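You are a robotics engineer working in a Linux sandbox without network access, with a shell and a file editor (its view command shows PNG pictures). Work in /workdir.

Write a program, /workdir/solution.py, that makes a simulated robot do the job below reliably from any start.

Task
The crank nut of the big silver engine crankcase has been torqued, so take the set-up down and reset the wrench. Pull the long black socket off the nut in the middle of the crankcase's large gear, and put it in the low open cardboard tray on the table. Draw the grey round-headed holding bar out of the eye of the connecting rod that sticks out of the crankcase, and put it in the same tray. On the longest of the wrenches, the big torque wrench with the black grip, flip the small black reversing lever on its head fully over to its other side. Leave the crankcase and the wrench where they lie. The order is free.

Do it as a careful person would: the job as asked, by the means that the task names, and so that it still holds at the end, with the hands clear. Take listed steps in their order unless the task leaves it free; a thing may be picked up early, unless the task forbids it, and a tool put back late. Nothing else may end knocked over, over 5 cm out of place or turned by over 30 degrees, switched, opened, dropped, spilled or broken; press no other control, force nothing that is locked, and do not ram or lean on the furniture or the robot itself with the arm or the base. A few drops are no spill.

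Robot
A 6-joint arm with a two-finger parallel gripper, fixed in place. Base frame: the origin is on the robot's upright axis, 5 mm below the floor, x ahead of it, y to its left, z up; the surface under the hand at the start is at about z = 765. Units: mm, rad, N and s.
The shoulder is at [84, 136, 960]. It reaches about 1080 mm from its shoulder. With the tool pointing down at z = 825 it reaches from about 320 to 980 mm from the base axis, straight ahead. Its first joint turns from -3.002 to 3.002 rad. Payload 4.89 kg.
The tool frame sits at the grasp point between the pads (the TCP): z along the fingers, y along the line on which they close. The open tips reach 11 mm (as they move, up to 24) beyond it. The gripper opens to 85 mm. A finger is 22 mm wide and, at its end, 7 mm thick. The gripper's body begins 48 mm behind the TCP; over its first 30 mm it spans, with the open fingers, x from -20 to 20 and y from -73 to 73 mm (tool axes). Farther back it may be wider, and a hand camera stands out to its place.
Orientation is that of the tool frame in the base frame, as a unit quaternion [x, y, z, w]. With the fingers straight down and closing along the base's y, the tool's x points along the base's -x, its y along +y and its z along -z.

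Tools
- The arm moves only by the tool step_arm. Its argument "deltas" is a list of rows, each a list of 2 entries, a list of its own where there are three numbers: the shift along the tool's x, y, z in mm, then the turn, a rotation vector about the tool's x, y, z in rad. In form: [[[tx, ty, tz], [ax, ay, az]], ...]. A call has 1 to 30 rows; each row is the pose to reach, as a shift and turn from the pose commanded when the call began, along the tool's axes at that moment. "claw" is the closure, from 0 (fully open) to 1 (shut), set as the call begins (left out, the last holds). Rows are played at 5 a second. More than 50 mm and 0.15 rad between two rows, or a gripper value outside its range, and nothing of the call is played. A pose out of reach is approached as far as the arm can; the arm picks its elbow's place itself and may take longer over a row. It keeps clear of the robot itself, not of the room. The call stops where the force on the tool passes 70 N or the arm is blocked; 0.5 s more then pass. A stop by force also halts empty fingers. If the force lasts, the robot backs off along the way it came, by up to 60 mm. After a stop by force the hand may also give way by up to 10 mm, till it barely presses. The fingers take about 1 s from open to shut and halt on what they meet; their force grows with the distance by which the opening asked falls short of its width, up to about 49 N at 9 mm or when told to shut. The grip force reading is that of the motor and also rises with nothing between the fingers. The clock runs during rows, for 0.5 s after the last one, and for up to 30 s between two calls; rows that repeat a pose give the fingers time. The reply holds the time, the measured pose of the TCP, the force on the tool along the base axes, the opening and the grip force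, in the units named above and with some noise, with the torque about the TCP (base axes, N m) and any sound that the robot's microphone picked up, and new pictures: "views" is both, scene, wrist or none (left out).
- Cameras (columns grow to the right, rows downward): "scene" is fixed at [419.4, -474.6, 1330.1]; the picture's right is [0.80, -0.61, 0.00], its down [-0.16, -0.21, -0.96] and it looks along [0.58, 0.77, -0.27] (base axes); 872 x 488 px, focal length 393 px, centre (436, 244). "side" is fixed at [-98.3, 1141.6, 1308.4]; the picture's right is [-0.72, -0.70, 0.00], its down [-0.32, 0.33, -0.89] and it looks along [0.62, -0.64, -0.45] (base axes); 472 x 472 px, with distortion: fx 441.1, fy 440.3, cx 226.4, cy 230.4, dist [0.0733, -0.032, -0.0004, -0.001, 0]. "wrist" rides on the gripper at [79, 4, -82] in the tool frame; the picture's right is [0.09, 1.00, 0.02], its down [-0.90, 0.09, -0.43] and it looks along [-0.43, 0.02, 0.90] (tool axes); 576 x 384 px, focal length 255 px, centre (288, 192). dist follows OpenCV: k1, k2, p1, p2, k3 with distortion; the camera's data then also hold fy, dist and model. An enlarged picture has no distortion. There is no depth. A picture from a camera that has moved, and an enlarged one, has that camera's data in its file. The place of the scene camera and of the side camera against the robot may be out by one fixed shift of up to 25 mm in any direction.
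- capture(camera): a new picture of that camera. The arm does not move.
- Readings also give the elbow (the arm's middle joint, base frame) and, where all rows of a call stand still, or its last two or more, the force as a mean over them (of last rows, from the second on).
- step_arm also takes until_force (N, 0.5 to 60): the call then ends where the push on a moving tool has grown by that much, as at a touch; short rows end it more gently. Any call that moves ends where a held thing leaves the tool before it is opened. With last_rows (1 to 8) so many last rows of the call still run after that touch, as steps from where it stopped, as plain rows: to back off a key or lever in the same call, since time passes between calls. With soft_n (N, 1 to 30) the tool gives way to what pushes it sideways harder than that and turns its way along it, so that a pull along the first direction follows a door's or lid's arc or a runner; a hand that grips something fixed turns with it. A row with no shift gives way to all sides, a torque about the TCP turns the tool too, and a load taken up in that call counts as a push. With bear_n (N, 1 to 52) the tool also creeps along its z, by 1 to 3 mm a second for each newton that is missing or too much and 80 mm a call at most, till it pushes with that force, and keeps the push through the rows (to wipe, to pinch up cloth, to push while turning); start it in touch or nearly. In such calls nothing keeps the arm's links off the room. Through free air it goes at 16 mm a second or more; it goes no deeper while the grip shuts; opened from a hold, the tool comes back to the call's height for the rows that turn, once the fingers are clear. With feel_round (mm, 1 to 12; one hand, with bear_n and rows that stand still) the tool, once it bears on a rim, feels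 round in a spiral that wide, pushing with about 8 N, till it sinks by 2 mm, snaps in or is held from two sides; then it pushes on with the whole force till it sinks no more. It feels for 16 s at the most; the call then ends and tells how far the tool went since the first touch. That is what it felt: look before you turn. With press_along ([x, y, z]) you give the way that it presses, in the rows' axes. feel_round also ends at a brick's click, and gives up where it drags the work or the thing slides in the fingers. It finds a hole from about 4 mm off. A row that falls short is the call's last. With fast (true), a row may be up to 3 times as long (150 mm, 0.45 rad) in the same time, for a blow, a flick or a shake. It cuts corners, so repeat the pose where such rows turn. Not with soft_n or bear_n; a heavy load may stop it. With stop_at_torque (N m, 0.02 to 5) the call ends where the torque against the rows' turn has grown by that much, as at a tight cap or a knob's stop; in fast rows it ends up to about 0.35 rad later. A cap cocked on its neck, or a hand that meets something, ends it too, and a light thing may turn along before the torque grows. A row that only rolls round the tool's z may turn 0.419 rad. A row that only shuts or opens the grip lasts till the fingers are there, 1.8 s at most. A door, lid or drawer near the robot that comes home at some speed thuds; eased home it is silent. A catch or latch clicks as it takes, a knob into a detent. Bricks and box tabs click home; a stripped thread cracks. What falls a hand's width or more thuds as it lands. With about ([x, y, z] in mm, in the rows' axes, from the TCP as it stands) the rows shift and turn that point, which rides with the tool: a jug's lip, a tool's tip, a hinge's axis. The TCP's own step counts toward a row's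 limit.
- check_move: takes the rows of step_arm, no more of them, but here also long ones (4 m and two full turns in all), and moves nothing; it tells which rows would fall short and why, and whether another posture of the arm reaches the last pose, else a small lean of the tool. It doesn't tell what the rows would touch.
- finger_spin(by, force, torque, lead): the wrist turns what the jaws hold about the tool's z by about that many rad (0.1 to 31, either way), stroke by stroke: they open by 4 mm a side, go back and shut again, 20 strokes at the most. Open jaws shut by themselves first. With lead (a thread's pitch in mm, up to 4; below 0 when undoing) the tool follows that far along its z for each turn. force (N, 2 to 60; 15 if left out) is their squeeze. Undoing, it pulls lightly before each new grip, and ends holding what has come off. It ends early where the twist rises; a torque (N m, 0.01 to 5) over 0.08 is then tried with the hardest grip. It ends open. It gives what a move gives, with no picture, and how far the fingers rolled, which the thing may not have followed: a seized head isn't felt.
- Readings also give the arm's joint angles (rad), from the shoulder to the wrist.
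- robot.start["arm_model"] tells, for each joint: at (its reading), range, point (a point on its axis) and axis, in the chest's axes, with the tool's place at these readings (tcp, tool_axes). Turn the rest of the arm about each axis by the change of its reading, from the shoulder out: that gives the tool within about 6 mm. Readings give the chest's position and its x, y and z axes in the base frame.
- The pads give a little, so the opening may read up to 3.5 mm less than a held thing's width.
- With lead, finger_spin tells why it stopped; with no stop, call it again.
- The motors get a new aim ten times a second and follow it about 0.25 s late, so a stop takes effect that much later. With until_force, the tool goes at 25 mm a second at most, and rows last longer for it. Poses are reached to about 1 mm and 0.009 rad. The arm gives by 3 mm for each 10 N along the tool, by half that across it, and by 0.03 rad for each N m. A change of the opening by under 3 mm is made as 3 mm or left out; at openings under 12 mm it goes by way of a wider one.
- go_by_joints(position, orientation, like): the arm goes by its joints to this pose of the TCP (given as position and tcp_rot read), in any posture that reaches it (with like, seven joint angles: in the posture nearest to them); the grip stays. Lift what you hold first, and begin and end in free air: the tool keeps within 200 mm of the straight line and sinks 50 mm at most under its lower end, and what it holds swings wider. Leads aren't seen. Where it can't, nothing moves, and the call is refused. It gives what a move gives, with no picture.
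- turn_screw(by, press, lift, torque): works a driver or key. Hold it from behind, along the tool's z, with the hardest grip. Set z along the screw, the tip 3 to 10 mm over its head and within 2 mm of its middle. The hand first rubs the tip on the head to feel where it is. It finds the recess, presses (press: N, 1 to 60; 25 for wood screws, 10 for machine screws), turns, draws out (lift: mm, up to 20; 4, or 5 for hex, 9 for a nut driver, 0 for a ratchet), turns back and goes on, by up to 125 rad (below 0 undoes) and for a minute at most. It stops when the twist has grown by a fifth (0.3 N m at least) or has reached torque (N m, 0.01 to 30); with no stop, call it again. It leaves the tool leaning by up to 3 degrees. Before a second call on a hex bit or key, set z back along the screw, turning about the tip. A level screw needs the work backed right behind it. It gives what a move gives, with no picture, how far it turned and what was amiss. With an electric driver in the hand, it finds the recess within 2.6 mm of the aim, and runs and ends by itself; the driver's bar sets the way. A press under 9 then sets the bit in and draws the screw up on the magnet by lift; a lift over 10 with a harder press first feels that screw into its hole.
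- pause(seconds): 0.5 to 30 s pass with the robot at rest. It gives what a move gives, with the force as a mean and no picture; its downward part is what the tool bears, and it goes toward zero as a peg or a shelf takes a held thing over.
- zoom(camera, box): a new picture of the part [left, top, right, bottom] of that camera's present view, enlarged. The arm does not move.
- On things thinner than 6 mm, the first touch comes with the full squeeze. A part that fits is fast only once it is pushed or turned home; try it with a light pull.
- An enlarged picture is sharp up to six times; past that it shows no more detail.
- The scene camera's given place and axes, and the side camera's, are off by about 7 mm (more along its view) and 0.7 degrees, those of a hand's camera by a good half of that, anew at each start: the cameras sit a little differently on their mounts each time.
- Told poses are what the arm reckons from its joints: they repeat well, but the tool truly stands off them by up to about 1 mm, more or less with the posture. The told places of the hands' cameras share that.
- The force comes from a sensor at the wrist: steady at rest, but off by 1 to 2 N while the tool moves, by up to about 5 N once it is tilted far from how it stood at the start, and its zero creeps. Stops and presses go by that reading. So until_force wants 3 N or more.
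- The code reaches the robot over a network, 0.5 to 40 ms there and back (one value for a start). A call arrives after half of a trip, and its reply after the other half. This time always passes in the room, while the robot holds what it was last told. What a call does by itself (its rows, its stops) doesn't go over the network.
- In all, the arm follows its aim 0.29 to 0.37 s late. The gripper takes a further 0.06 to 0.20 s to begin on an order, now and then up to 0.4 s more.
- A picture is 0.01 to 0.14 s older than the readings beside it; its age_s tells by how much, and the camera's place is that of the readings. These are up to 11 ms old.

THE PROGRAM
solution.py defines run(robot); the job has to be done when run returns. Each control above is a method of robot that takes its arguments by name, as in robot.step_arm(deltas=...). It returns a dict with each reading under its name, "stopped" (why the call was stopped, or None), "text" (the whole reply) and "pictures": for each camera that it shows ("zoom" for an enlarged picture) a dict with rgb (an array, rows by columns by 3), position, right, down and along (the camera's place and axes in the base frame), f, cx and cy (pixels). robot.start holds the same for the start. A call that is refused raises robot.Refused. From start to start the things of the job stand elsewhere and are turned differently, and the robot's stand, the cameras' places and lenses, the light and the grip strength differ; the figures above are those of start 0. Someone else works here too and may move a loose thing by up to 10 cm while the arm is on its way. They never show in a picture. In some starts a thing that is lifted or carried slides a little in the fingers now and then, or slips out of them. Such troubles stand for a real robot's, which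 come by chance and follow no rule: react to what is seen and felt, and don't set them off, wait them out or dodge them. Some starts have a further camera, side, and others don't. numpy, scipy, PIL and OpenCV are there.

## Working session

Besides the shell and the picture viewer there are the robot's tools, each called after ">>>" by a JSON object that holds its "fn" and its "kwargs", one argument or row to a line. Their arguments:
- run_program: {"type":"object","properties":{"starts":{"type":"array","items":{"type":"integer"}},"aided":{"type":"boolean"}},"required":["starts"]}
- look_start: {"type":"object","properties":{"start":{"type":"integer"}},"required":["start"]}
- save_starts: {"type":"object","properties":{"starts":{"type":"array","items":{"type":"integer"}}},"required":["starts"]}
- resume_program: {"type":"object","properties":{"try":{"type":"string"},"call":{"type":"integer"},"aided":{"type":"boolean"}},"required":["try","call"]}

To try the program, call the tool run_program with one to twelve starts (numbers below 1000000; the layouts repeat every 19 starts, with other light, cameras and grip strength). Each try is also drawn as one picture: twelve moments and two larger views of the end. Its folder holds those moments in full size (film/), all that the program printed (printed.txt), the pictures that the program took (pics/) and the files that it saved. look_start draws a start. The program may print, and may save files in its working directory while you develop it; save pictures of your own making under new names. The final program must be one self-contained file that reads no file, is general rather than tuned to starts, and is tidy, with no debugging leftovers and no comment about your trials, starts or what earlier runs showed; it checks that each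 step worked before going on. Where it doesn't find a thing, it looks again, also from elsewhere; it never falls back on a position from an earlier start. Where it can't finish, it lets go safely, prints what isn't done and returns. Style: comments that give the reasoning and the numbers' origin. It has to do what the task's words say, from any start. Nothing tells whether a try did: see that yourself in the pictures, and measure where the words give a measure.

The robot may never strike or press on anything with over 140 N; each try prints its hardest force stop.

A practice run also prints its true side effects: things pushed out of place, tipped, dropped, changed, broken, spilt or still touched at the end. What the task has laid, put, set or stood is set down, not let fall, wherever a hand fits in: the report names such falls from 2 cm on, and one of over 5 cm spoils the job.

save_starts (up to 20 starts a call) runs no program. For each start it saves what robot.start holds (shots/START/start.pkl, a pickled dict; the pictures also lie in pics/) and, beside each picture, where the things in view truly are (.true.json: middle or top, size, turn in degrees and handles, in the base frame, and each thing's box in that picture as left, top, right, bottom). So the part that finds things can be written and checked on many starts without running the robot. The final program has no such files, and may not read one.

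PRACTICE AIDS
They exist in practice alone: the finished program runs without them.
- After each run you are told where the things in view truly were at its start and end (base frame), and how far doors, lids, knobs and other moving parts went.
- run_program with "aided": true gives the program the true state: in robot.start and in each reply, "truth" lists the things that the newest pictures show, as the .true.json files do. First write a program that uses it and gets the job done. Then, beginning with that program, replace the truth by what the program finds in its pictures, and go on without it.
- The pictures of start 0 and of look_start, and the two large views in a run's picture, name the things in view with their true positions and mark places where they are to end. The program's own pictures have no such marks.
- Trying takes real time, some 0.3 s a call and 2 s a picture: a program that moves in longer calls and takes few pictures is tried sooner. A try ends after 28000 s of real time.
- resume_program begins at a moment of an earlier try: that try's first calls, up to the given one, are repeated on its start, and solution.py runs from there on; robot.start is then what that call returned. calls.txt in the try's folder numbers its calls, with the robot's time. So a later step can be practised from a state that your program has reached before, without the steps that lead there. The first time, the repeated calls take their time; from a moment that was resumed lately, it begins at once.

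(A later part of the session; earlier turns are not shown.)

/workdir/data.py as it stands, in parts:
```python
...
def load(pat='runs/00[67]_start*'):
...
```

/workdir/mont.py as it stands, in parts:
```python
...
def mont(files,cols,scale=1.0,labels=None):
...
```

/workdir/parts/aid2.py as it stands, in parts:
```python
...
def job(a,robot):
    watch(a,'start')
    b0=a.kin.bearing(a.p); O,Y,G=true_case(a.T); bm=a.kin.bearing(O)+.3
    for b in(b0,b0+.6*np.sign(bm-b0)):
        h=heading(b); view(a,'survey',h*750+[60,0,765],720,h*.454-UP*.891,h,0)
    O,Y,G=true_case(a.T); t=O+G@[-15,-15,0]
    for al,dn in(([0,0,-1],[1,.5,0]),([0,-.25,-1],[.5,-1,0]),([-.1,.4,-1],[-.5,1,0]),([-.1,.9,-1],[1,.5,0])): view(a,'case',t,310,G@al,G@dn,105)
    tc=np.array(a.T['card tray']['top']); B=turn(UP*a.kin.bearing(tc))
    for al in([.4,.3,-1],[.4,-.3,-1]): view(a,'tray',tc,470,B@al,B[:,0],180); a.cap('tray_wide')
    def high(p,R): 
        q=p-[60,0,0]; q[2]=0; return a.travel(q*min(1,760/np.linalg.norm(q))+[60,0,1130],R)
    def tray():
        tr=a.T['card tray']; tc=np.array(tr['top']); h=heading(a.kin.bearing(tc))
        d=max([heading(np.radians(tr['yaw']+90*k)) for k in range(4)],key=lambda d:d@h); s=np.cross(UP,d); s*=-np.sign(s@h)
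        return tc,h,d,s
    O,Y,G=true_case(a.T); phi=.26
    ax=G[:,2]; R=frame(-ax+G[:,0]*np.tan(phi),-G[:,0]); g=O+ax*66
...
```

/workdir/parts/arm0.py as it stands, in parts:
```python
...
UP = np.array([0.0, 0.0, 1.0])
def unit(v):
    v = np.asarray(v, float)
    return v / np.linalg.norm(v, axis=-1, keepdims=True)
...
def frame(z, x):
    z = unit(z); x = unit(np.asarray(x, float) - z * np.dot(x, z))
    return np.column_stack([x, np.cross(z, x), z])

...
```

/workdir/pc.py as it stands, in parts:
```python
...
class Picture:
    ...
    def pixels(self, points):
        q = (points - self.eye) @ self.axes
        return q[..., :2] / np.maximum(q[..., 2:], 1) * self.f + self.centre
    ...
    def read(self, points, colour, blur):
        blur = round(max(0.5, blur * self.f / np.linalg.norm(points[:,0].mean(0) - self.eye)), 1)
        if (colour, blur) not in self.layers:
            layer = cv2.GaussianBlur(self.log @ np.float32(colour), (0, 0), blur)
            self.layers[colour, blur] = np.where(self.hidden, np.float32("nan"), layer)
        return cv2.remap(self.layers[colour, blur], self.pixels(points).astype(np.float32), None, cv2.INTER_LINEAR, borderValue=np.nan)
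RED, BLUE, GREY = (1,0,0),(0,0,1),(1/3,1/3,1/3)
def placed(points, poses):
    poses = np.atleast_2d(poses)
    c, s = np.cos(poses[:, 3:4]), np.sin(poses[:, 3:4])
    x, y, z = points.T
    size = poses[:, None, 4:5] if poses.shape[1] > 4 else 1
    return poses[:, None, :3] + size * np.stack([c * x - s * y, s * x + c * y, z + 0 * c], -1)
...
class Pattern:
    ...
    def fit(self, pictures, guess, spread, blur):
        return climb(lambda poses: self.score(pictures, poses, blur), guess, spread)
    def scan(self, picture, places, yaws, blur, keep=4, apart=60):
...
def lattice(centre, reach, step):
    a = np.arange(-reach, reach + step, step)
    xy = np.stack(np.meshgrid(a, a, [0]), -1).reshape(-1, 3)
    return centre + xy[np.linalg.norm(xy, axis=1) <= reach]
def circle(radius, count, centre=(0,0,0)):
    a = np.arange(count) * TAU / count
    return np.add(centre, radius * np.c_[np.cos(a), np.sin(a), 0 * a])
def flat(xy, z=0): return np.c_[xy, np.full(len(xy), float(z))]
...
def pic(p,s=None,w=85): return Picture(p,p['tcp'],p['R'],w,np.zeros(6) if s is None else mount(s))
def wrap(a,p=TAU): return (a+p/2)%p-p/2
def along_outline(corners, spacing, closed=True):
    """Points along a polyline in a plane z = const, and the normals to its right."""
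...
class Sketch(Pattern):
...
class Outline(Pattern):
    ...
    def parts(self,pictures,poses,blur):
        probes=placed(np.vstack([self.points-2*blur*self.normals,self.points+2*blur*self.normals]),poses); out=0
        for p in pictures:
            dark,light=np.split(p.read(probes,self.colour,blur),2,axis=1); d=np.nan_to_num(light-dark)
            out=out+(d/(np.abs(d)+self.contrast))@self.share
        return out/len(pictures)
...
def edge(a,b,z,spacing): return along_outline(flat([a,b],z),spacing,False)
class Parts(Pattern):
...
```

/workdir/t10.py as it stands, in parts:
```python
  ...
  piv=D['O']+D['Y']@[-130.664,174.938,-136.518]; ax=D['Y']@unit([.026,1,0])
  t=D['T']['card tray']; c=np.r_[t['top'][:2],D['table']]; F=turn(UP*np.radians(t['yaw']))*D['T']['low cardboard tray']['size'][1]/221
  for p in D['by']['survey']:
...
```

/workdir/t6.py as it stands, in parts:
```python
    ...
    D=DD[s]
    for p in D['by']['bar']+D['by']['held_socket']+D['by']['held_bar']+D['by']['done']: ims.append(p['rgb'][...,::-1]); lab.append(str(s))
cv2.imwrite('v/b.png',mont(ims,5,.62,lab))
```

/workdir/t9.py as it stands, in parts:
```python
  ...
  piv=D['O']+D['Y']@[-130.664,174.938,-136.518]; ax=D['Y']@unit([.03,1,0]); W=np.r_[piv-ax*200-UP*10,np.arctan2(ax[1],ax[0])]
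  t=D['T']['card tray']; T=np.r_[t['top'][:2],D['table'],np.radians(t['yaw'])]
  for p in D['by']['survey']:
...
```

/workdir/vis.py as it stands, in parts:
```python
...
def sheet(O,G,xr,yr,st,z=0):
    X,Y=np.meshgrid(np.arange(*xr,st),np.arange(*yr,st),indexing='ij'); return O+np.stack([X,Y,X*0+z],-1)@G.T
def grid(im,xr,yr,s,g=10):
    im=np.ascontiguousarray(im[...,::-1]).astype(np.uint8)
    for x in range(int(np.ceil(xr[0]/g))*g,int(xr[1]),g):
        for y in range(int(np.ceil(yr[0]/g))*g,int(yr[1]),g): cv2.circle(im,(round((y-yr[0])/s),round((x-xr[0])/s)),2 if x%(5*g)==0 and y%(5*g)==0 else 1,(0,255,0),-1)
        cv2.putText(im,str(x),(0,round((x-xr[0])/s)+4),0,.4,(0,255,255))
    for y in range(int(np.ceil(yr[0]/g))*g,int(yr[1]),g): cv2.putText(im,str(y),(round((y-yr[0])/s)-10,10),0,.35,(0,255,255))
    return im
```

```bash
cd /workdir && cat > t12.py <<'E'
from pc import *
from vis import sheet,grid
DD=load()
A=[];B=[];C=[];E=[];S=[]
def rgb(P,S): return np.stack([P.read(S,c,.01) for c in (RED,(0,1,0),BLUE)],-1)
def show(m): return np.clip(np.exp(np.nan_to_num(np.nanmean(m,0),nan=3))-12,0,255).astype(np.uint8)
for s,D in DD.items():
  piv=D['O']+D['Y']@[-130.664,174.938,-136.518]; ax=D['Y']@unit([.026,1,0]); G=D['G']
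  A.append(rgb(pic(D['by']['lev'][2],s),sheet(piv,frame(UP,ax),(-25,55),(-30,30),.1)))
  n=G@unit([.06,-1,-.04]); bax=G@unit([-4.6,1.2,38]); head=D['O']+G@[5.5,-93.5,8.6]
  B.append(rgb(pic(D['by']['bar'][0],s),sheet(head,frame(n,-bax),(-30,50),(-30,30),.1,10.5)))
  C.append(rgb(pic(D['by']['case'][0],s),sheet(D['O'],G,(-40,40),(-30,30),.1,84.3)))
cv2.imwrite('v/a.png',mont([grid(show(A),(-25,55),(-30,30),.1,5),grid(show(B),(-30,50),(-30,30),.1,5),grid(show(C)*1.0,(-40,40),(-30,30),.1,5)],3))
E
python t12.py 2>&1 | grep -v Warn | tail -3
```

```text
(no output)
```

View /workdir/v/a.png

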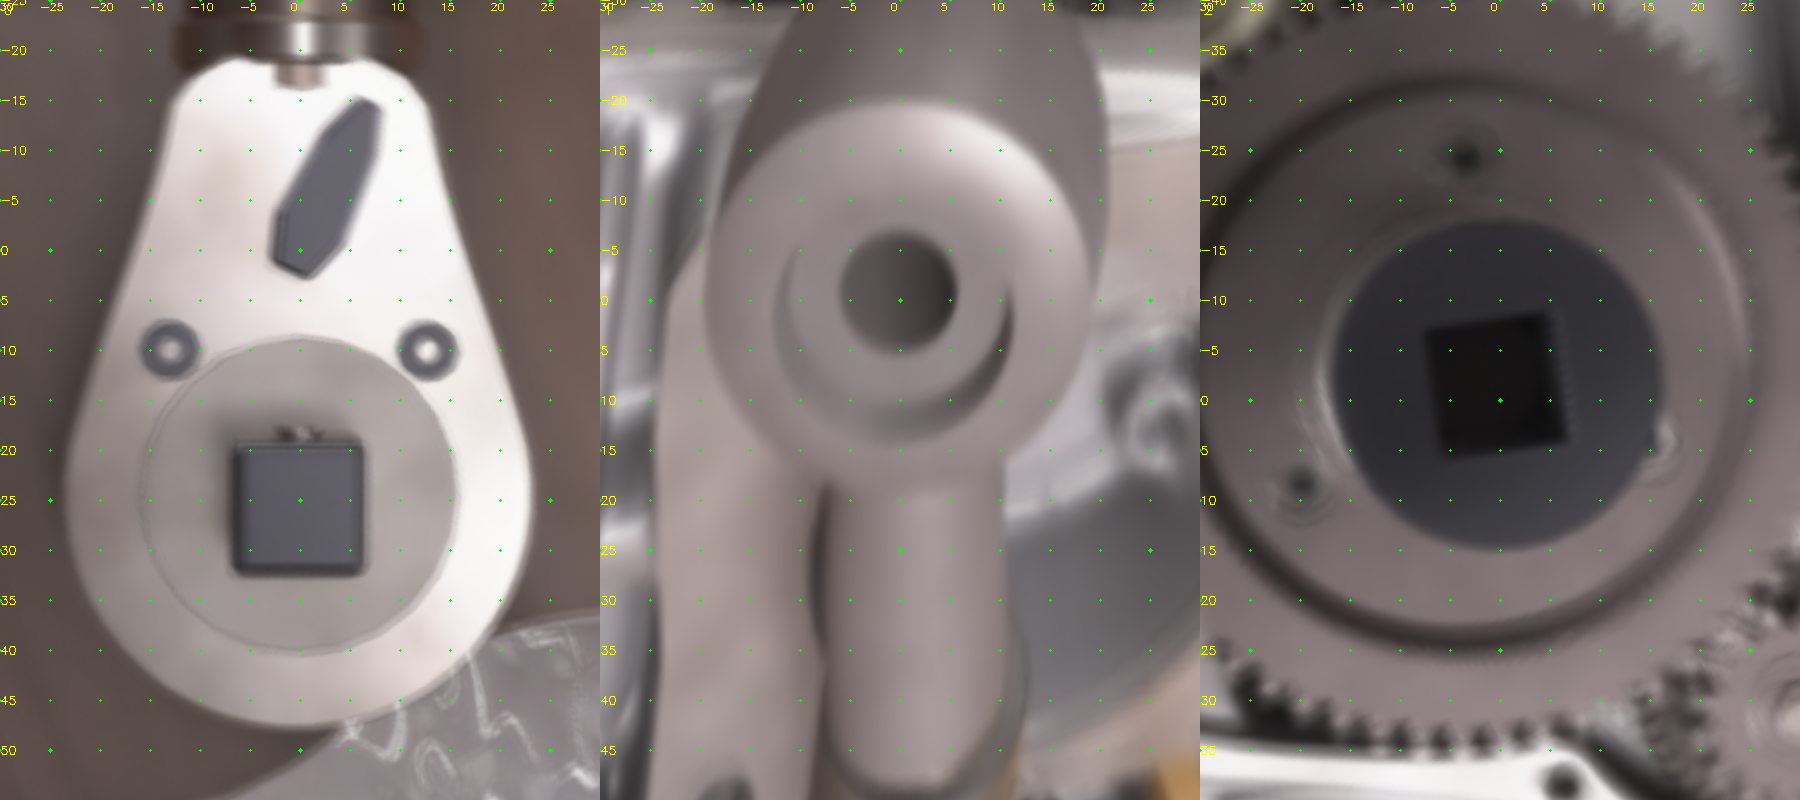

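```bash
cd /workdir && cat > t11.py <<'E'
from pc import *
import sys
DD=load()
cs=[(-88,-108),(88,-108),(88,108),(-88,108)]
def both(i,sp): 
    a,b=edge(cs[i-1],cs[i],50,sp),edge(cs[i-1],cs[i],3,sp*1.5); return np.vstack([a[0],b[0]]),np.vstack([a[1],b[1]])
RIM=Outline(RED,float(sys.argv[1]),*[both(i,14) for i in range(4)])
def find(P,c):
    g=RIM.scan(P,lattice(c,110,6),np.arange(45)*np.pi/45,2.5,keep=6,apart=12)
    r=[RIM.fit([P],np.r_[x,1],[3,3,0,.03,.02],float(sys.argv[2])) for x in g]
    r=[x for x in r if abs(x[1][4]-1)<.08]
    return sorted(r,key=lambda r:-r[0]) or [(0,np.zeros(5))]
for s,D in DD.items():
  t=D['T']['card tray']; T=np.r_[t['top'][:2],D['table'],np.radians(t['yaw'])]; line=f'{s:2d}'
  for p,w in [(p,85) for p in D['by']['tray']+D['by']['tray_wide'][:1]]+[(D['by']['held_socket'][0],36),(D['by']['done'][0],40)]:
    P=pic(p,s,w); t0=time.time(); r=find(P,T[:3]+[30,20,0])
    bad=[a for a,b in r if np.linalg.norm(b[:3]-T[:3])>8 or abs(wrap(b[3]-T[3],np.pi))>.1]
    line+=f' | {r[0][0]:.2f}/{max(bad,default=0):.2f} e{np.linalg.norm(r[0][1][:3]-T[:3]):.0f} {np.degrees(wrap(r[0][1][3]-T[3],np.pi)):.0f}'
  P=pic(D['by']['survey'][0],s); line+=' || false %.2f'%find(P,D['O']*[1,1,0]+[0,0,D['table']]+D['Y']@[-100,100,0])[0][0]
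  print(line,'%.1f'%(time.time()-t0))
E
export OMP_NUM_THREADS=1; python t11.py .08 1.5 > o1 & python t11.py .05 1.0 > o2; wait; cat o1 o2
```

```text
 1 | 0.43/0.39 e4 1 | 0.45/0.40 e6 0 | 0.41/0.34 e4 1 | 0.37/0.31 e6 1 | 0.50/0.38 e4 0 || false 0.19 1.2
 2 | 0.36/0.36 e18 -88 | 0.36/0.36 e12 -1 | 0.37/0.37 e18 90 | 0.39/0.39 e19 -89 | 0.43/0.38 e3 -0 || false 0.28 1.2
 3 | 0.46/0.28 e5 0 | 0.42/0.42 e8 1 | 0.39/0.28 e6 0 | 0.21/0.21 e18 -77 | 0.46/0.45 e4 -0 || false 0.26 1.2
 4 | 0.41/0.32 e7 0 | 0.34/0.34 e8 -1 | 0.35/0.31 e7 0 | 0.22/0.22 e23 -15 | 0.39/0.36 e7 -1 || false 0.30 1.2
 5 | 0.35/0.35 e19 -3 | 0.47/0.47 e10 0 | 0.37/0.37 e30 0 | 0.46/0.43 e6 0 | 0.57/0.43 e7 0 || false 0.32 1.3
 6 | 0.44/0.37 e2 -0 | 0.36/0.36 e15 -2 | 0.47/0.37 e2 -0 | 0.41/0.31 e3 0 | 0.48/0.40 e5 -1 || false 0.30 1.2
 7 | 0.51/0.36 e3 0 | 0.46/0.38 e6 0 | 0.50/0.34 e2 -1 | 0.32/0.28 e7 -3 | 0.45/0.32 e1 -2 || false 0.25 1.2
 8 | 0.41/0.35 e5 0 | 0.42/0.30 e6 -1 | 0.41/0.36 e1 -2 | 0.40/0.30 e5 -1 | 0.49/0.38 e6 -0 || false 0.25 1.2
 9 | 0.46/0.45 e5 -1 | 0.44/0.37 e5 0 | 0.44/0.44 e12 2 | 0.33/0.29 e2 1 | 0.47/0.41 e4 -1 || false 0.25 1.2
10 | 0.38/0.31 e5 -2 | 0.45/0.37 e7 -1 | 0.31/0.31 e18 -12 | 0.29/0.29 e28 -2 | 0.44/0.44 e8 -1 || false 0.30 1.3
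11 | 0.42/0.33 e5 0 | 0.35/0.35 e17 -2 | 0.34/0.34 e9 -1 | 0.33/0.33 e14 -3 | 0.37/0.36 e6 -1 || false 0.29 1.1
12 | 0.33/0.32 e4 -1 | 0.33/0.33 e12 -6 | 0.36/0.36 e9 3 | 0.35/0.35 e10 -1 | 0.45/0.45 e8 0 || false 0.32 1.2
13 | 0.34/0.29 e5 -1 | 0.39/0.31 e7 -0 | 0.35/0.27 e5 -2 | 0.36/0.36 e11 -2 | 0.48/0.31 e2 -0 || false 0.23 1.1
14 | 0.36/0.36 e31 -1 | 0.44/0.28 e7 0 | 0.38/0.38 e31 -1 | 0.32/0.23 e4 0 | 0.44/0.32 e7 0 || false 0.32 1.2
15 | 0.50/0.39 e3 -0 | 0.41/0.36 e4 -0 | 0.45/0.42 e3 -0 | 0.42/0.35 e3 -0 | 0.46/0.43 e3 -0 || false 0.27 1.3
16 | 0.36/0.36 e17 -5 | 0.42/0.37 e7 -1 | 0.39/0.39 e14 -7 | 0.32/0.29 e8 -0 | 0.46/0.46 e9 -2 || false 0.24 1.1
17 | 0.33/0.30 e7 -5 | 0.44/0.29 e6 0 | 0.42/0.31 e3 -0 | 0.39/0.28 e6 -2 | 0.46/0.36 e4 -0 || false 0.32 1.2
18 | 0.39/0.34 e4 -0 | 0.47/0.41 e3 -0 | 0.36/0.34 e4 1 | 0.32/0.32 e11 1 | 0.46/0.46 e10 -1 || false 0.21 1.1
19 | 0.39/0.39 e12 -0 | 0.44/0.44 e11 -0 | 0.39/0.39 e12 -0 | 0.33/0.33 e8 -2 | 0.42/0.42 e18 1 || false 0.28 1.1
 1 | 0.42/0.40 e2 0 | 0.42/0.42 e9 1 | 0.43/0.43 e10 1 | 0.40/0.29 e7 1 | 0.53/0.43 e5 1 || false 0.20 1.1
 2 | 0.38/0.38 e13 -1 | 0.40/0.40 e11 -1 | 0.38/0.38 e19 -90 | 0.41/0.41 e21 0 | 0.48/0.42 e2 -0 || false 0.32 1.2
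 3 | 0.51/0.29 e4 -0 | 0.45/0.45 e9 1 | 0.38/0.30 e2 1 | 0.25/0.25 e24 -76 | 0.52/0.40 e2 0 || false 0.27 1.2
 4 | 0.44/0.34 e6 -0 | 0.37/0.37 e10 -2 | 0.37/0.35 e7 0 | 0.24/0.24 e21 -17 | 0.39/0.37 e6 -1 || false 0.31 1.3
 5 | 0.36/0.36 e19 -3 | 0.46/0.46 e9 0 | 0.36/0.36 e25 -0 | 0.45/0.45 e11 -0 | 0.54/0.39 e7 0 || false 0.33 1.2
 6 | 0.44/0.39 e3 -0 | 0.36/0.36 e17 -1 | 0.46/0.40 e3 -0 | 0.45/0.33 e4 0 | 0.51/0.40 e3 -1 || false 0.30 1.3
 7 | 0.50/0.40 e1 -1 | 0.47/0.47 e10 0 | 0.51/0.38 e1 -1 | 0.34/0.29 e6 -1 | 0.44/0.33 e1 -3 || false 0.29 1.1
 8 | 0.44/0.39 e2 1 | 0.35/0.30 e4 -1 | 0.46/0.38 e3 -0 | 0.42/0.30 e6 -1 | 0.53/0.41 e5 -1 || false 0.26 1.3
 9 | 0.48/0.48 e11 1 | 0.47/0.41 e4 -0 | 0.45/0.45 e12 2 | 0.39/0.33 e2 1 | 0.47/0.42 e6 -0 || false 0.27 1.4
10 | 0.34/0.34 e18 -12 | 0.48/0.37 e6 -1 | 0.34/0.34 e18 -12 | 0.36/0.36 e8 -3 | 0.44/0.36 e4 -0 || false 0.31 1.4
11 | 0.43/0.36 e5 0 | 0.39/0.39 e18 -2 | 0.35/0.35 e9 -1 | 0.35/0.35 e14 -3 | 0.37/0.37 e9 -3 || false 0.33 1.1
12 | 0.38/0.32 e8 -0 | 0.30/0.30 e10 -4 | 0.36/0.36 e8 2 | 0.41/0.36 e4 -1 | 0.45/0.45 e11 -1 || false 0.33 1.2
13 | 0.33/0.33 e10 -0 | 0.41/0.36 e6 -1 | 0.37/0.31 e5 -2 | 0.35/0.33 e2 3 | 0.55/0.36 e2 -0 || false 0.29 1.2
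14 | 0.37/0.37 e31 -1 | 0.39/0.39 e12 3 | 0.40/0.40 e30 -1 | 0.33/0.24 e3 0 | 0.49/0.30 e5 -0 || false 0.32 1.2
15 | 0.56/0.42 e2 -0 | 0.45/0.35 e3 -0 | 0.50/0.47 e2 -0 | 0.45/0.37 e2 -0 | 0.49/0.44 e3 -0 || false 0.28 1.2
16 | 0.39/0.39 e15 89 | 0.45/0.45 e8 -1 | 0.43/0.43 e14 -7 | 0.34/0.31 e8 -1 | 0.48/0.48 e8 -2 || false 0.27 1.1
17 | 0.42/0.32 e4 -1 | 0.36/0.33 e5 -3 | 0.42/0.35 e3 -0 | 0.43/0.23 e5 -0 | 0.38/0.35 e6 -1 || false 0.33 1.3
18 | 0.47/0.38 e3 -0 | 0.54/0.44 e1 -0 | 0.39/0.39 e20 90 | 0.34/0.33 e7 0 | 0.49/0.49 e9 -1 || false 0.23 1.1
19 | 0.41/0.41 e13 -0 | 0.47/0.47 e11 -0 | 0.42/0.42 e13 -0 | 0.37/0.34 e5 -1 | 0.43/0.43 e8 -2 || false 0.29 1.3
```

```bash
cd /workdir && cat > t13.py <<'E'
from pc import *
import sys
DD=load()
cs=[(-88,-108),(88,-108),(88,108),(-88,108)]
RIM=Outline(RED,.08,*[edge(cs[i-1],cs[i],50,12) for i in range(4)])
ims=[]
for s in (2,5,10,14,19,16):
  D=DD[s]; t=D['T']['card tray']; T=np.r_[t['top'][:2],D['table'],np.radians(t['yaw']),D['T']['low cardboard tray']['size'][1]/221]
  P=pic(D['by']['tray'][0],s); im=cv2.resize(P.rgb[...,::-1],None,fx=1.5,fy=1.5,interpolation=cv2.INTER_CUBIC)
  for u in P.pixels(placed(RIM.points,T)[0])[::2]: cv2.circle(im,tuple(np.rint((u+.5)*1.5-.5).astype(int)),1,(0,255,0),-1)
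  print(s,[RIM.parts([P],T,b) for b in(.7,1.5,3)])
  ims.append(im[:,130:730])
cv2.imwrite('v/a.png',mont(ims,3))
E
python t13.py
```

```text
2 [array([[ 0.41,  0.53,  0.64, -0.3 ]], dtype=float32), array([[ 0.79,  0.59,  0.85, -0.55]], dtype=float32), array([[ 0.84,  0.72,  0.88, -0.55]], dtype=float32)]
5 [array([[-0.24, -0.59,  0.83,  0.89]], dtype=float32), array([[ 0.05, -0.7 ,  0.83,  0.91]], dtype=float32), array([[ 0.39, -0.7 ,  0.8 ,  0.91]], dtype=float32)]
10 [array([[-0.55, -0.17,  0.88,  0.6 ]], dtype=float32), array([[-0.55,  0.31,  0.9 ,  0.76]], dtype=float32), array([[-0.44,  0.38,  0.9 ,  0.83]], dtype=float32)]
14 [array([[-0.71,  0.41,  0.9 , -0.67]], dtype=float32), array([[-0.68,  0.42,  0.91, -0.45]], dtype=float32), array([[-0.55,  0.38,  0.91, -0.15]], dtype=float32)]
19 [array([[ 0.81, -0.4 , -0.18,  0.89]], dtype=float32), array([[ 0.87, -0.49, -0.31,  0.9 ]], dtype=float32), array([[ 0.88, -0.37, -0.24,  0.89]], dtype=float32)]
16 [array([[0.19, 0.06, 0.8 , 0.82]], dtype=float32), array([[ 0.62, -0.25,  0.83,  0.87]], dtype=float32), array([[ 0.77, -0.23,  0.8 ,  0.87]], dtype=float32)]
```

View /workdir/v/a.png

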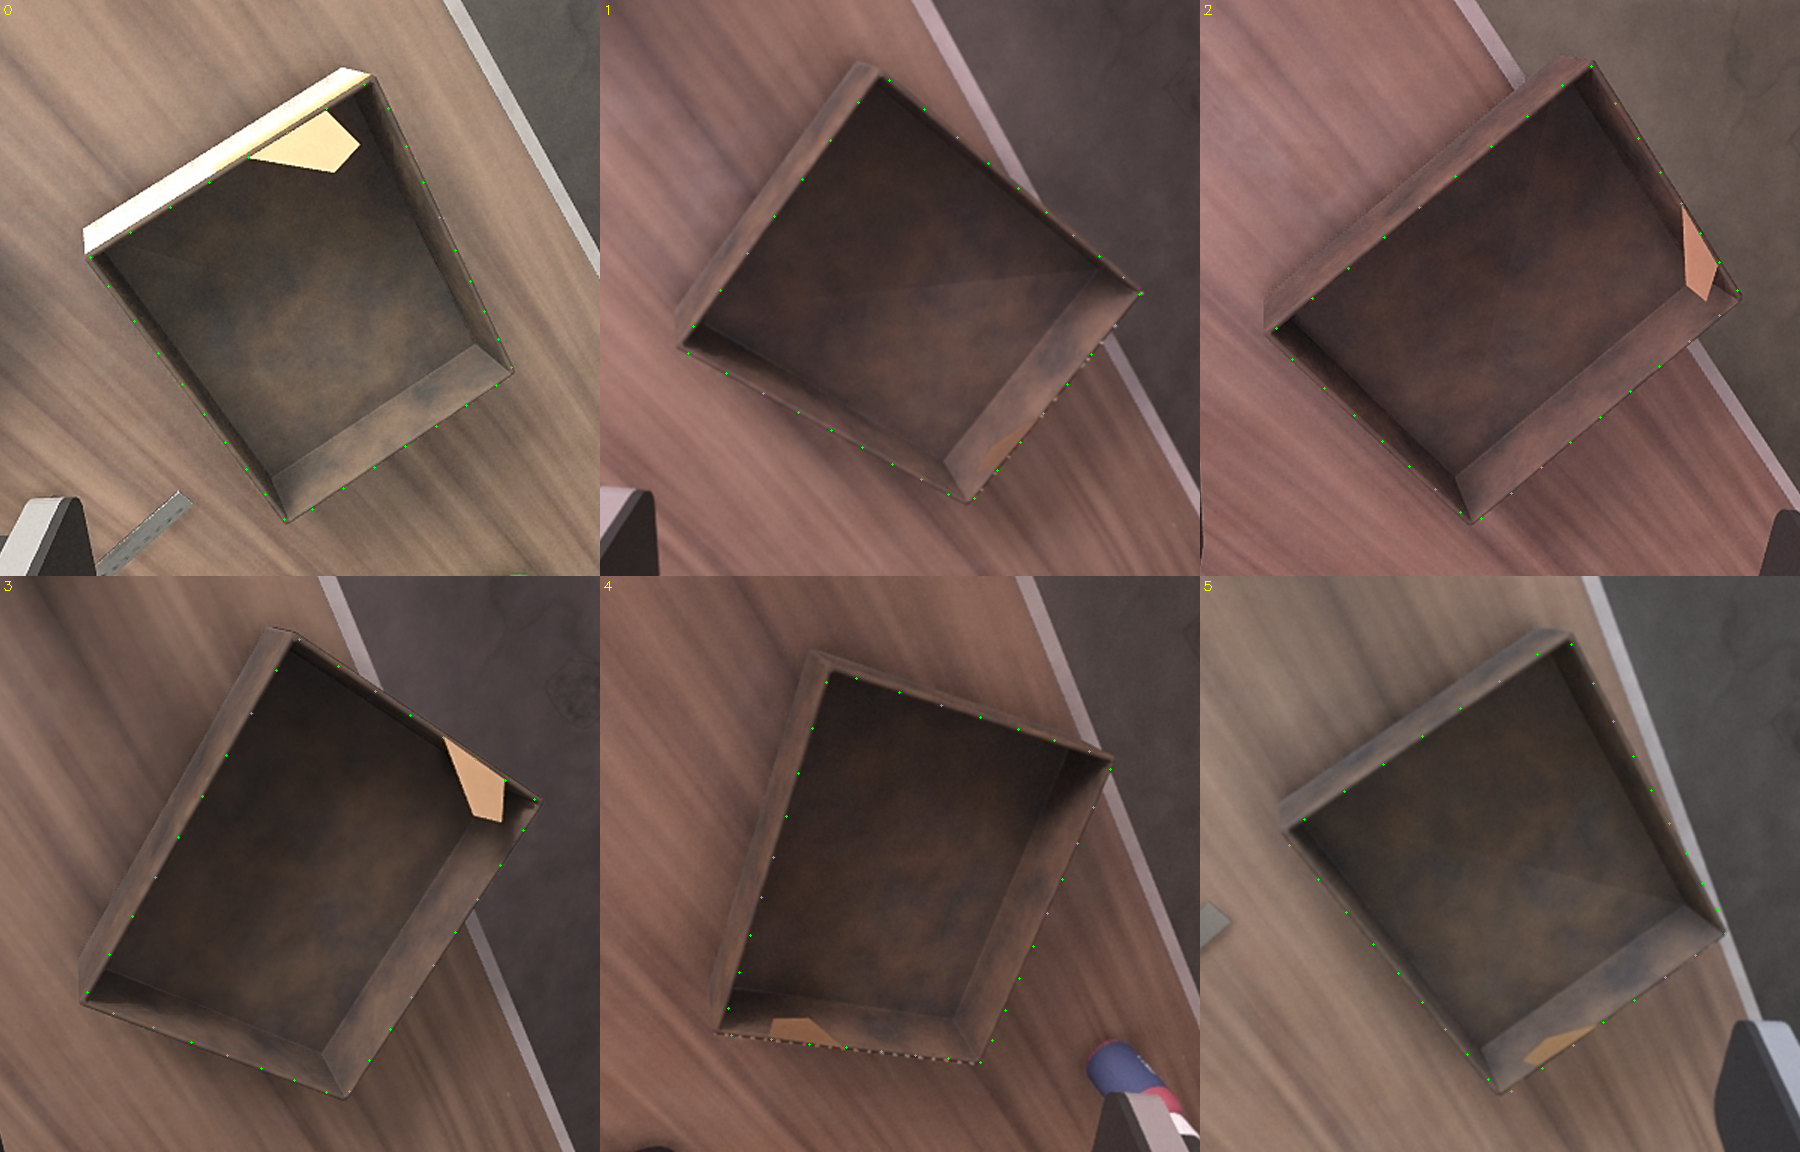

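```bash
cd /workdir && cat >> pc.py <<'E'
class Edges(Pattern):
    def __init__(self, points, normals, signed=True, contrast=.05, colour=GREY):
        self.points,self.normals,self.signed,self.contrast,self.colour=points,normals,signed,contrast,colour
    def score(self,pictures,poses,blur):
        across=1.5*blur*self.normals; along=np.cross(UP,across)
        probes=placed(np.vstack([self.points+d for d in (across,-across,along,-along)]),poses); out=0
        for p in pictures:
            a,b,c,d=np.split(p.read(probes,self.colour,blur),4,axis=1); a=a-b; c=c-d
            out=out+np.nan_to_num(a*np.where(self.signed,np.abs(a),a)/(a*a+16*c*c+self.contrast**2)).mean(1)
        return out/len(pictures)
E
cat > t11.py <<'E'
from pc import *
import sys
DD=load()
cs=[(-88.5,-108.5),(88.5,-108.5),(88.5,108.5),(-88.5,108.5)]
def both(i,sp): 
    a,b=edge(cs[i-1],cs[i],50,sp),edge(cs[i-1],cs[i],3,sp*2); return Edges(np.vstack([a[0],b[0]-b[1]]),np.vstack([a[1],b[1]]),np.r_[np.zeros(len(a[0])),np.ones(len(b[0]))]>0,float(sys.argv[1]),RED)
RIM=Parts(*[both(i,10) for i in range(4)]); RC=Parts(*[both(i,25) for i in range(4)])
def find(P,c):
    g=RC.scan(P,lattice(c,110,5),np.arange(45)*np.pi/45,2.5,keep=4,apart=12)
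    r=[RIM.fit([P],np.r_[x,1],[3,3,0,.03,.02],float(sys.argv[2])) for x in g]
    r=[x for x in r if abs(x[1][4]-1)<.08]
    return sorted(r,key=lambda r:-r[0]) or [(0,np.zeros(5))]
for s,D in DD.items():
  t=D['T']['card tray']; T=np.r_[t['top'][:2],D['table'],np.radians(t['yaw'])]; line=f'{s:2d}'
  for p,w in [(p,85) for p in D['by']['tray']+D['by']['tray_wide'][:1]]+[(D['by']['held_socket'][0],36),(D['by']['done'][0],40)]:
    P=pic(p,s,w); t0=time.time(); r=find(P,T[:3]+[30,20,0])
    bad=[a for a,b in r if np.linalg.norm(b[:3]-T[:3])>8 or abs(wrap(b[3]-T[3],np.pi))>.1]
    line+=f' | {r[0][0]:.2f}/{max(bad,default=0):.2f} e{np.linalg.norm(r[0][1][:3]-T[:3]):.0f} {np.degrees(wrap(r[0][1][3]-T[3],np.pi)):.0f}'
  P=pic(D['by']['survey'][0],s); line+=' || false %.2f'%find(P,D['O']*[1,1,0]+[0,0,D['table']]+D['Y']@[-100,100,0])[0][0]
  print(line,'%.1f'%(time.time()-t0))
E
export OMP_NUM_THREADS=1; python t11.py .06 1.2 > o1 & python t11.py .04 0.8 > o2; wait; cat o1 o2
```

```text
 1 | 0.41/0.23 e2 -0 | 0.42/0.37 e2 1 | 0.40/0.22 e3 -0 | 0.41/0.32 e3 1 | 0.46/0.22 e4 0 || false 0.16 1.4
 2 | 0.56/0.56 e8 -0 | 0.53/0.35 e4 -0 | 0.50/0.42 e1 -1 | 0.55/0.43 e2 -1 | 0.54/0.48 e1 -1 || false 0.23 1.5
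 3 | 0.47/0.29 e2 0 | 0.47/0.32 e3 1 | 0.42/0.33 e2 1 | 0.21/0.21 e26 -1 | 0.44/0.36 e4 1 || false 0.28 1.5
 4 | 0.47/0.26 e3 0 | 0.48/0.48 e9 -1 | 0.41/0.30 e3 0 | 0.27/0.22 e4 0 | 0.37/0.29 e3 1 || false 0.17 1.5
 5 | 0.45/0.30 e3 0 | 0.50/0.33 e2 0 | 0.39/0.35 e4 0 | 0.46/0.34 e4 -0 | 0.44/0.38 e4 0 || false 0.22 1.6
 6 | 0.51/0.39 e1 -1 | 0.56/0.35 e2 -1 | 0.42/0.27 e0 -0 | 0.50/0.28 e1 -1 | 0.56/0.29 e4 -0 || false 0.22 1.5
 7 | 0.43/0.39 e2 -0 | 0.40/0.39 e3 0 | 0.47/0.33 e3 1 | 0.36/0.23 e1 -1 | 0.44/0.35 e2 -1 || false 0.21 1.4
 8 | 0.37/0.29 e2 -1 | 0.37/0.33 e2 -1 | 0.38/0.25 e2 -1 | 0.41/0.23 e1 1 | 0.41/0.25 e1 -0 || false 0.19 1.5
 9 | 0.41/0.29 e2 -0 | 0.54/0.37 e2 -0 | 0.45/0.27 e1 -0 | 0.32/0.23 e3 -0 | 0.43/0.28 e2 2 || false 0.23 1.5
10 | 0.51/0.38 e1 -1 | 0.60/0.35 e3 -1 | 0.47/0.35 e0 -2 | 0.52/0.30 e2 -1 | 0.53/0.30 e2 -1 || false 0.20 1.5
11 | 0.38/0.38 e9 1 | 0.43/0.30 e2 -1 | 0.38/0.38 e2 1 | 0.34/0.24 e8 0 | 0.41/0.41 e9 1 || false 0.22 1.4
12 | 0.37/0.31 e5 -0 | 0.33/0.29 e6 0 | 0.32/0.29 e5 -0 | 0.32/0.27 e3 -1 | 0.35/0.33 e3 -0 || false 0.21 1.4
13 | 0.42/0.35 e5 -2 | 0.49/0.37 e2 -1 | 0.41/0.32 e2 -1 | 0.44/0.31 e2 -1 | 0.46/0.30 e2 -1 || false 0.26 1.5
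14 | 0.53/0.26 e1 -0 | 0.42/0.33 e3 -0 | 0.55/0.23 e1 -0 | 0.40/0.34 e2 1 | 0.47/0.38 e3 0 || false 0.19 1.4
15 | 0.44/0.30 e2 0 | 0.41/0.34 e2 -0 | 0.43/0.30 e3 -1 | 0.40/0.26 e3 -1 | 0.42/0.37 e2 0 || false 0.22 1.4
16 | 0.52/0.43 e3 -1 | 0.56/0.38 e4 -1 | 0.46/0.39 e2 -2 | 0.43/0.33 e3 -1 | 0.48/0.40 e6 -1 || false 0.22 1.5
17 | 0.39/0.26 e2 0 | 0.43/0.33 e4 -0 | 0.39/0.27 e1 -0 | 0.36/0.32 e1 -0 | 0.41/0.24 e4 0 || false 0.20 1.5
18 | 0.45/0.45 e10 -0 | 0.59/0.42 e5 0 | 0.58/0.42 e4 0 | 0.44/0.38 e1 -0 | 0.49/0.29 e3 -1 || false 0.15 1.4
19 | 0.49/0.25 e1 -0 | 0.57/0.37 e3 -1 | 0.45/0.25 e1 -1 | 0.34/0.28 e2 -1 | 0.36/0.30 e2 -1 || false 0.20 1.4
 1 | 0.46/0.27 e2 0 | 0.46/0.37 e1 1 | 0.39/0.23 e2 -0 | 0.41/0.23 e3 1 | 0.46/0.29 e1 0 || false 0.16 1.4
 2 | 0.53/0.52 e4 -0 | 0.56/0.33 e3 -0 | 0.50/0.47 e3 0 | 0.56/0.42 e2 -1 | 0.56/0.41 e3 -0 || false 0.20 1.5
 3 | 0.54/0.33 e2 0 | 0.47/0.32 e2 1 | 0.46/0.35 e3 -0 | 0.17/0.17 e26 -76 | 0.54/0.27 e1 -1 || false 0.29 1.5
 4 | 0.51/0.00 e3 0 | 0.52/0.52 e10 0 | 0.43/0.30 e3 0 | 0.27/0.23 e4 0 | 0.40/0.40 e9 0 || false 0.18 1.5
 5 | 0.49/0.42 e3 -0 | 0.53/0.40 e2 0 | 0.45/0.36 e4 -0 | 0.49/0.33 e3 -0 | 0.49/0.37 e3 0 || false 0.22 1.5
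 6 | 0.61/0.35 e1 -0 | 0.59/0.35 e1 -0 | 0.49/0.25 e1 -1 | 0.50/0.26 e1 -1 | 0.59/0.30 e3 -1 || false 0.23 1.5
 7 | 0.46/0.40 e1 0 | 0.46/0.39 e6 -0 | 0.48/0.34 e2 1 | 0.38/0.32 e1 -1 | 0.46/0.35 e1 0 || false 0.22 1.5
 8 | 0.44/0.32 e1 -1 | 0.42/0.37 e2 -1 | 0.41/0.25 e2 -1 | 0.40/0.23 e2 -0 | 0.45/0.28 e2 -1 || false 0.19 1.5
 9 | 0.47/0.28 e2 0 | 0.60/0.27 e2 0 | 0.43/0.27 e1 0 | 0.33/0.23 e3 -0 | 0.44/0.32 e2 2 || false 0.22 1.4
10 | 0.51/0.40 e1 -1 | 0.60/0.27 e2 -1 | 0.47/0.30 e2 -1 | 0.51/0.30 e2 -1 | 0.53/0.29 e1 -1 || false 0.21 1.4
11 | 0.42/0.42 e9 1 | 0.47/0.30 e2 -0 | 0.39/0.39 e2 1 | 0.35/0.25 e8 1 | 0.42/0.42 e10 1 || false 0.22 1.5
12 | 0.42/0.32 e5 -1 | 0.35/0.30 e8 -1 | 0.33/0.28 e5 -0 | 0.33/0.28 e3 -1 | 0.34/0.34 e3 0 || false 0.19 1.4
13 | 0.45/0.37 e2 -1 | 0.54/0.40 e2 -1 | 0.45/0.36 e3 -1 | 0.50/0.32 e2 -0 | 0.49/0.31 e2 -0 || false 0.24 1.4
14 | 0.59/0.28 e1 0 | 0.44/0.34 e2 -0 | 0.56/0.24 e1 0 | 0.44/0.35 e2 1 | 0.54/0.39 e3 0 || false 0.20 1.3
15 | 0.50/0.32 e1 -0 | 0.45/0.35 e3 -1 | 0.45/0.28 e4 -1 | 0.43/0.27 e3 -1 | 0.43/0.34 e2 -1 || false 0.22 1.3
16 | 0.56/0.45 e3 -1 | 0.60/0.37 e4 -1 | 0.52/0.39 e3 -2 | 0.45/0.38 e3 -1 | 0.50/0.42 e2 -1 || false 0.23 1.4
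17 | 0.45/0.27 e2 -0 | 0.42/0.35 e6 -0 | 0.41/0.27 e1 -0 | 0.39/0.28 e1 1 | 0.42/0.24 e4 0 || false 0.22 1.4
18 | 0.53/0.53 e10 -0 | 0.64/0.42 e4 0 | 0.47/0.47 e10 -0 | 0.50/0.33 e2 -0 | 0.54/0.33 e3 -1 || false 0.15 1.4
19 | 0.53/0.28 e1 -0 | 0.62/0.37 e3 -1 | 0.48/0.23 e1 -1 | 0.37/0.29 e2 -1 | 0.37/0.32 e4 -1 || false 0.20 1.5
```

```bash
cd /workdir && cat > t14.py <<'E'
from pc import *
DD=load()
def ring(r,n,c=(0,0,0)): return circle(r,n,c),circle(1,n)
def join(*a): return np.vstack([x[0] for x in a]),np.vstack([x[1] for x in a])
sq=along_outline(flat([(18.7,-6.3),(31.3,-6.3),(31.3,6.3),(18.7,6.3)],14),3.15)
a=np.linspace(-1.85,1.85,12)
rim=along_outline(flat([(-14,-12.7)]+list(zip(24.5+23.4*np.cos(a),23.4*np.sin(a)))+[(-14,12.7)]),6,False)
HEAD=Parts(Edges(*ring(2.9,12,(10,13,0))),Edges(*ring(2.9,12,(10,-13,0))),Edges(*sq,False),Edges(*rim,False))
FACE=Sketch(GREY,(rim[0]-rim[1]*4,1),(rim[0]+rim[1]*4,.2),(circle(4,8,(25,0,14)),0),(circle(12,8,(25,0,0)),.7),(flat([(-2,0)]*2),0))
LEVER=Edges(*along_outline(flat([(-2.5,-2),(4,-3.7),(16,-1.9),(16,1.9),(4,3.7),(-2.5,2)],3.5),1.5))
ims=[]
for s,D in DD.items():
  piv=D['O']+D['Y']@[-130.664,174.938,-136.518]; ax=D['Y']@unit([.026,1,0]); W=np.r_[piv,np.arctan2(ax[1],ax[0])]
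  P=pic(D['by']['lev'][2],s); t=time.time()
  g=FACE.scan(P,lattice(piv+[13,-11,0],50,2),W[3]+.05+np.arange(-3,4)*.07,1.5,keep=1)[0]; sc0=FACE.score([P],g,1.5)[0]
  sc,h=HEAD.fit([P],FACE.fit([P],g,[1,1,0,.03],1)[1],[.8,.8,0,.03],.5)
  line=f'{s:2d} face {sc0:.2f} head {sc:.2f} {h[:3]-piv} {np.degrees(wrap(h[3]-W[3])):.1f}'
  def lever(P,h):
    an=np.radians(np.arange(-40,40.1,.5)); sc=LEVER.score([P],np.c_[np.tile(h[:3],(len(an),1)),h[3]+np.pi+an],.5); 
    q,l=LEVER.fit([P],np.r_[h[:3],h[3]+np.pi+an[sc.argmax()]],[.3,.3,0,.03],.4)
    return f' lever {sc.max():.2f} {np.degrees(an[sc.argmax()]):.1f} free {q:.2f} {np.degrees(wrap(l[3]-h[3]-np.pi)):.1f}'
  line+=lever(P,h)
  for tag,w in(('lev_near',16),('lev_after',16)):
    P=pic(D['by'][tag][0],s,w); P.hidden[:]=False; sc,k=HEAD.fit([P],h,[1,1,0,.05],.5); line+=f' | {sc:.2f} {k[:2]-piv[:2]} {np.degrees(wrap(k[3]-W[3])):.1f}'+lever(P,k)
    if s<7: ims.append(P.rgb[...,::-1])
  print(line)
cv2.imwrite('v/a.png',mont(ims,4,.6))
print()
SOCK=Parts(Edges(*ring(16.5,32)),Sketch(GREY,(circle(4,8),0),(circle(12,12),1)))
BAR=Edges(*ring(6,20))
for s,D in DD.items():
  G=D['G']; V=[pic(p,s) for p in D['by']['case']]
  class In:
    def __init__(q,P,O,G): q.P,q.O,q.G=P,O,G
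    def read(q,pts,c,b): return q.P.read(q.O+pts@q.G.T,c,b)
  sc,x=SOCK.fit([In(v,D['O'],G) for v in V],np.r_[0,0,82,0],[2,2,3,0],.7)
  n=G@unit([.06,-1,-.04]); bax=G@unit([-4.6,1.2,38]); head=D['O']+G@[5.5,-93.5,8.6]
  Vb=[In(v,head,frame(n,-bax)) for v in V[2:]+[pic(D['by']['bar'][0],s)]]
  sb,y=BAR.fit(Vb[1:],np.r_[1,1,8,0],[2,2,0,0],.7)
  print(s,f'{sc:.2f}',x[:3],f'{sb:.2f}',y[:3])
E
python t14.py
```

```text
 1 face 0.85 head 0.81 [0.46 0.07 0.  ] -0.1 lever 0.70 -23.0 free 0.78 -24.8 | 0.26 [-0.42  1.23] -2.2 lever 0.67 -21.0 free 0.73 -21.6 | 0.80 [ 0.08 -0.45] 1.8 lever 0.59 23.5 free 0.68 25.3
 2 face 0.83 head 0.81 [-0.5  -0.04 -0.  ] 0.1 lever 0.68 -24.0 free 0.74 -25.2 | 0.16 [1.8  2.73] -5.8 lever 0.04 34.0 free 0.09 33.0 | 0.66 [-0.42 -0.4 ] -0.7 lever 0.52 23.5 free 0.68 22.5
 3 face 0.84 head 0.82 [ 0.07  0.17 -0.  ] 0.4 lever 0.68 -23.5 free 0.75 -23.4 | 0.20 [-0.67  1.39] -2.9 lever 0.45 -15.5 free 0.71 -20.0 | 0.72 [-0.17  0.24] 1.9 lever 0.52 28.5 free 0.61 25.1
 4 face 0.83 head 0.78 [0.17 0.03 0.  ] 0.2 lever 0.69 -23.5 free 0.76 -25.0 | 0.18 [0.13 0.42] -0.9 lever 0.67 -26.5 free 0.73 -24.0 | 0.68 [-0.32 -0.69] 8.6 lever 0.46 23.0 free 0.54 27.3
 5 face 0.82 head 0.77 [-0.25 -0.05 -0.  ] -1.2 lever 0.68 -26.5 free 0.78 -24.3 | 0.13 [-1.08  2.94] -1.9 lever 0.09 -5.0 free 0.29 -10.2 | 0.65 [-0.81  0.4 ] 1.1 lever 0.49 29.5 free 0.61 24.9
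 6 face 0.76 head 0.73 [ 0.43 -0.32  0.  ] -0.2 lever 0.67 -23.5 free 0.76 -25.3 | 0.17 [-2.76  1.65] -5.9 lever 0.03 32.5 free 0.10 33.6 | 0.66 [0.43 0.51] 8.4 lever 0.51 24.0 free 0.56 24.3
 7 face 0.83 head 0.83 [ 0.52 -0.67 -0.  ] 0.3 lever 0.68 -22.5 free 0.78 -24.0 | 0.07 [ 0.37 -0.69] 2.4 lever 0.65 -26.0 free 0.69 -27.7 | 0.76 [-0.16 -0.2 ] 0.8 lever 0.62 27.5 free 0.72 23.7
 8 face 0.75 head 0.79 [0.13 0.54 0.  ] -0.2 lever 0.71 -23.5 free 0.77 -24.6 | 0.23 [-0.63  1.55] -1.9 lever 0.54 -22.0 free 0.60 -26.4 | 0.60 [-1.73  0.15] 0.1 lever 0.56 26.0 free 0.65 22.9
 9 face 0.83 head 0.79 [ 0.63 -0.24 -0.  ] 0.4 lever 0.70 -24.0 free 0.79 -25.3 | 0.24 [-0.28 -0.4 ] 1.1 lever 0.66 -29.0 free 0.70 -29.0 | 0.76 [-0.26 -0.77] 1.1 lever 0.59 22.5 free 0.64 21.3
10 face 0.83 head 0.83 [0.14 0.13 0.  ] 0.1 lever 0.67 -24.0 free 0.73 -23.9 | 0.20 [0.72 2.59] -3.4 lever 0.31 -10.5 free 0.59 -15.1 | 0.80 [-0.26 -0.34] 0.5 lever 0.58 24.0 free 0.63 26.0
11 face 0.83 head 0.81 [ 1.31 -0.07 -0.  ] -0.2 lever 0.69 -23.5 free 0.77 -24.7 | 0.26 [-0.53  0.21] -0.7 lever 0.64 -25.0 free 0.68 -26.4 | 0.75 [0.69 0.67] -0.4 lever 0.56 23.5 free 0.67 26.3
12 face 0.79 head 0.73 [ 0.63 -0.39 -0.  ] -1.9 lever 0.68 -20.5 free 0.78 -23.9 | 0.24 [-0.41  0.46] -3.5 lever 0.36 -14.0 free 0.58 -18.3 | 0.67 [1.13 1.23] 0.8 lever 0.45 24.0 free 0.58 25.2
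13 face 0.81 head 0.80 [ 0.25 -0.34  0.  ] -1.2 lever 0.69 -23.0 free 0.78 -24.2 | 0.20 [-1.69 -0.23] -2.5 lever 0.51 -19.0 free 0.68 -21.9 | 0.66 [ 0.  -0.2] -0.7 lever 0.58 30.0 free 0.64 26.2
14 face 0.81 head 0.82 [ 0.37 -0.54  0.  ] 0.2 lever 0.68 -23.5 free 0.75 -24.6 | 0.16 [-0.38 -0.74] 0.1 lever 0.64 -29.5 free 0.74 -25.9 | 0.69 [ 0.4  -0.55] 1.1 lever 0.63 29.0 free 0.67 26.4
15 face 0.83 head 0.82 [-0.33  0.39  0.  ] -0.6 lever 0.70 -23.5 free 0.78 -24.6 | 0.19 [-0.68  1.28] -2.7 lever 0.62 -21.0 free 0.73 -21.7 | 0.65 [0.32 1.26] -0.8 lever 0.56 30.0 free 0.67 28.5
16 face 0.82 head 0.79 [-0.34  0.18  0.  ] 0.4 lever 0.69 -24.5 free 0.77 -26.5 | 0.19 [-1.65  1.4 ] -3.8 lever 0.64 -18.0 free 0.73 -20.4 | 0.75 [-0.2   0.59] -0.8 lever 0.53 29.0 free 0.63 25.4
17 face 0.83 head 0.86 [-0.1   0.26 -0.  ] 0.0 lever 0.69 -23.5 free 0.76 -25.0 | 0.22 [-0.98  1.19] -2.7 lever 0.57 -16.0 free 0.73 -20.5 | 0.80 [-0.98  0.79] 0.5 lever 0.54 24.0 free 0.64 27.5
18 face 0.83 head 0.79 [-0.71  0.    0.  ] 0.5 lever 0.68 -24.0 free 0.76 -26.1 | 0.21 [-2.25  2.51] -5.5 lever 0.35 -11.5 free 0.62 -16.1 | 0.72 [-0.55  0.37] 0.3 lever 0.55 29.0 free 0.65 24.0
19 face 0.78 head 0.77 [ 0.17 -0.42  0.  ] 0.3 lever 0.69 -24.0 free 0.78 -26.4 | 0.19 [0.29 0.15] 1.4 lever 0.66 -25.0 free 0.77 -25.6 | 0.70 [ 0.24 -0.38] -0.3 lever 0.52 32.5 free 0.64 26.0

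1 0.64 [-1.96  0.9  84.06] 0.88 [ 1.97 -0.33  8.  ]
2 0.65 [-2.21  0.15 82.53] 0.83 [ 2.99 -0.95  8.  ]
3 0.60 [-1.58  0.45 83.79] 0.86 [ 2.4  -0.04  8.  ]
4 0.61 [-2.64  0.51 83.41] 0.85 [ 2.29 -0.54  8.  ]
5 0.61 [-2.36  0.38 81.29] 0.92 [ 2.53 -0.46  8.  ]
6 0.67 [-1.94  0.48 83.29] 0.72 [ 2.64 -0.74  8.  ]
7 0.61 [-1.55  0.57 83.62] 0.79 [ 3.21 -0.31  8.  ]
8 0.63 [-0.71  1.41 84.13] 0.82 [ 2.14 -0.36  8.  ]
9 0.61 [-1.    0.43 82.5 ] 0.92 [ 3.41 -0.55  8.  ]
10 0.64 [-2.3   1.12 83.42] 0.91 [ 1.25 -0.46  8.  ]
11 0.59 [-0.72  1.24 83.43] 0.88 [ 2.12 -0.    8.  ]
12 0.60 [-1.06 -0.68 84.03] 0.92 [ 2.57 -0.    8.  ]
13 0.60 [-1.63  0.62 83.46] 0.73 [ 2.41 -0.86  8.  ]
14 0.67 [-1.25  0.11 82.9 ] 0.70 [ 2.99 -0.43  8.  ]
15 0.59 [-1.    1.72 83.98] 0.87 [ 0.51 -0.11  8.  ]
16 0.59 [-2.52  0.97 82.43] 0.92 [ 1.01 -0.77  8.  ]
17 0.60 [-2.72  0.86 82.81] 0.87 [ 1.6  -0.86  8.  ]
18 0.62 [-2.94  0.7  82.76] 0.93 [ 0.88 -0.75  8.  ]
19 0.65 [-1.42  0.25 83.91] 0.76 [ 2.86 -0.41  8.  ]
```

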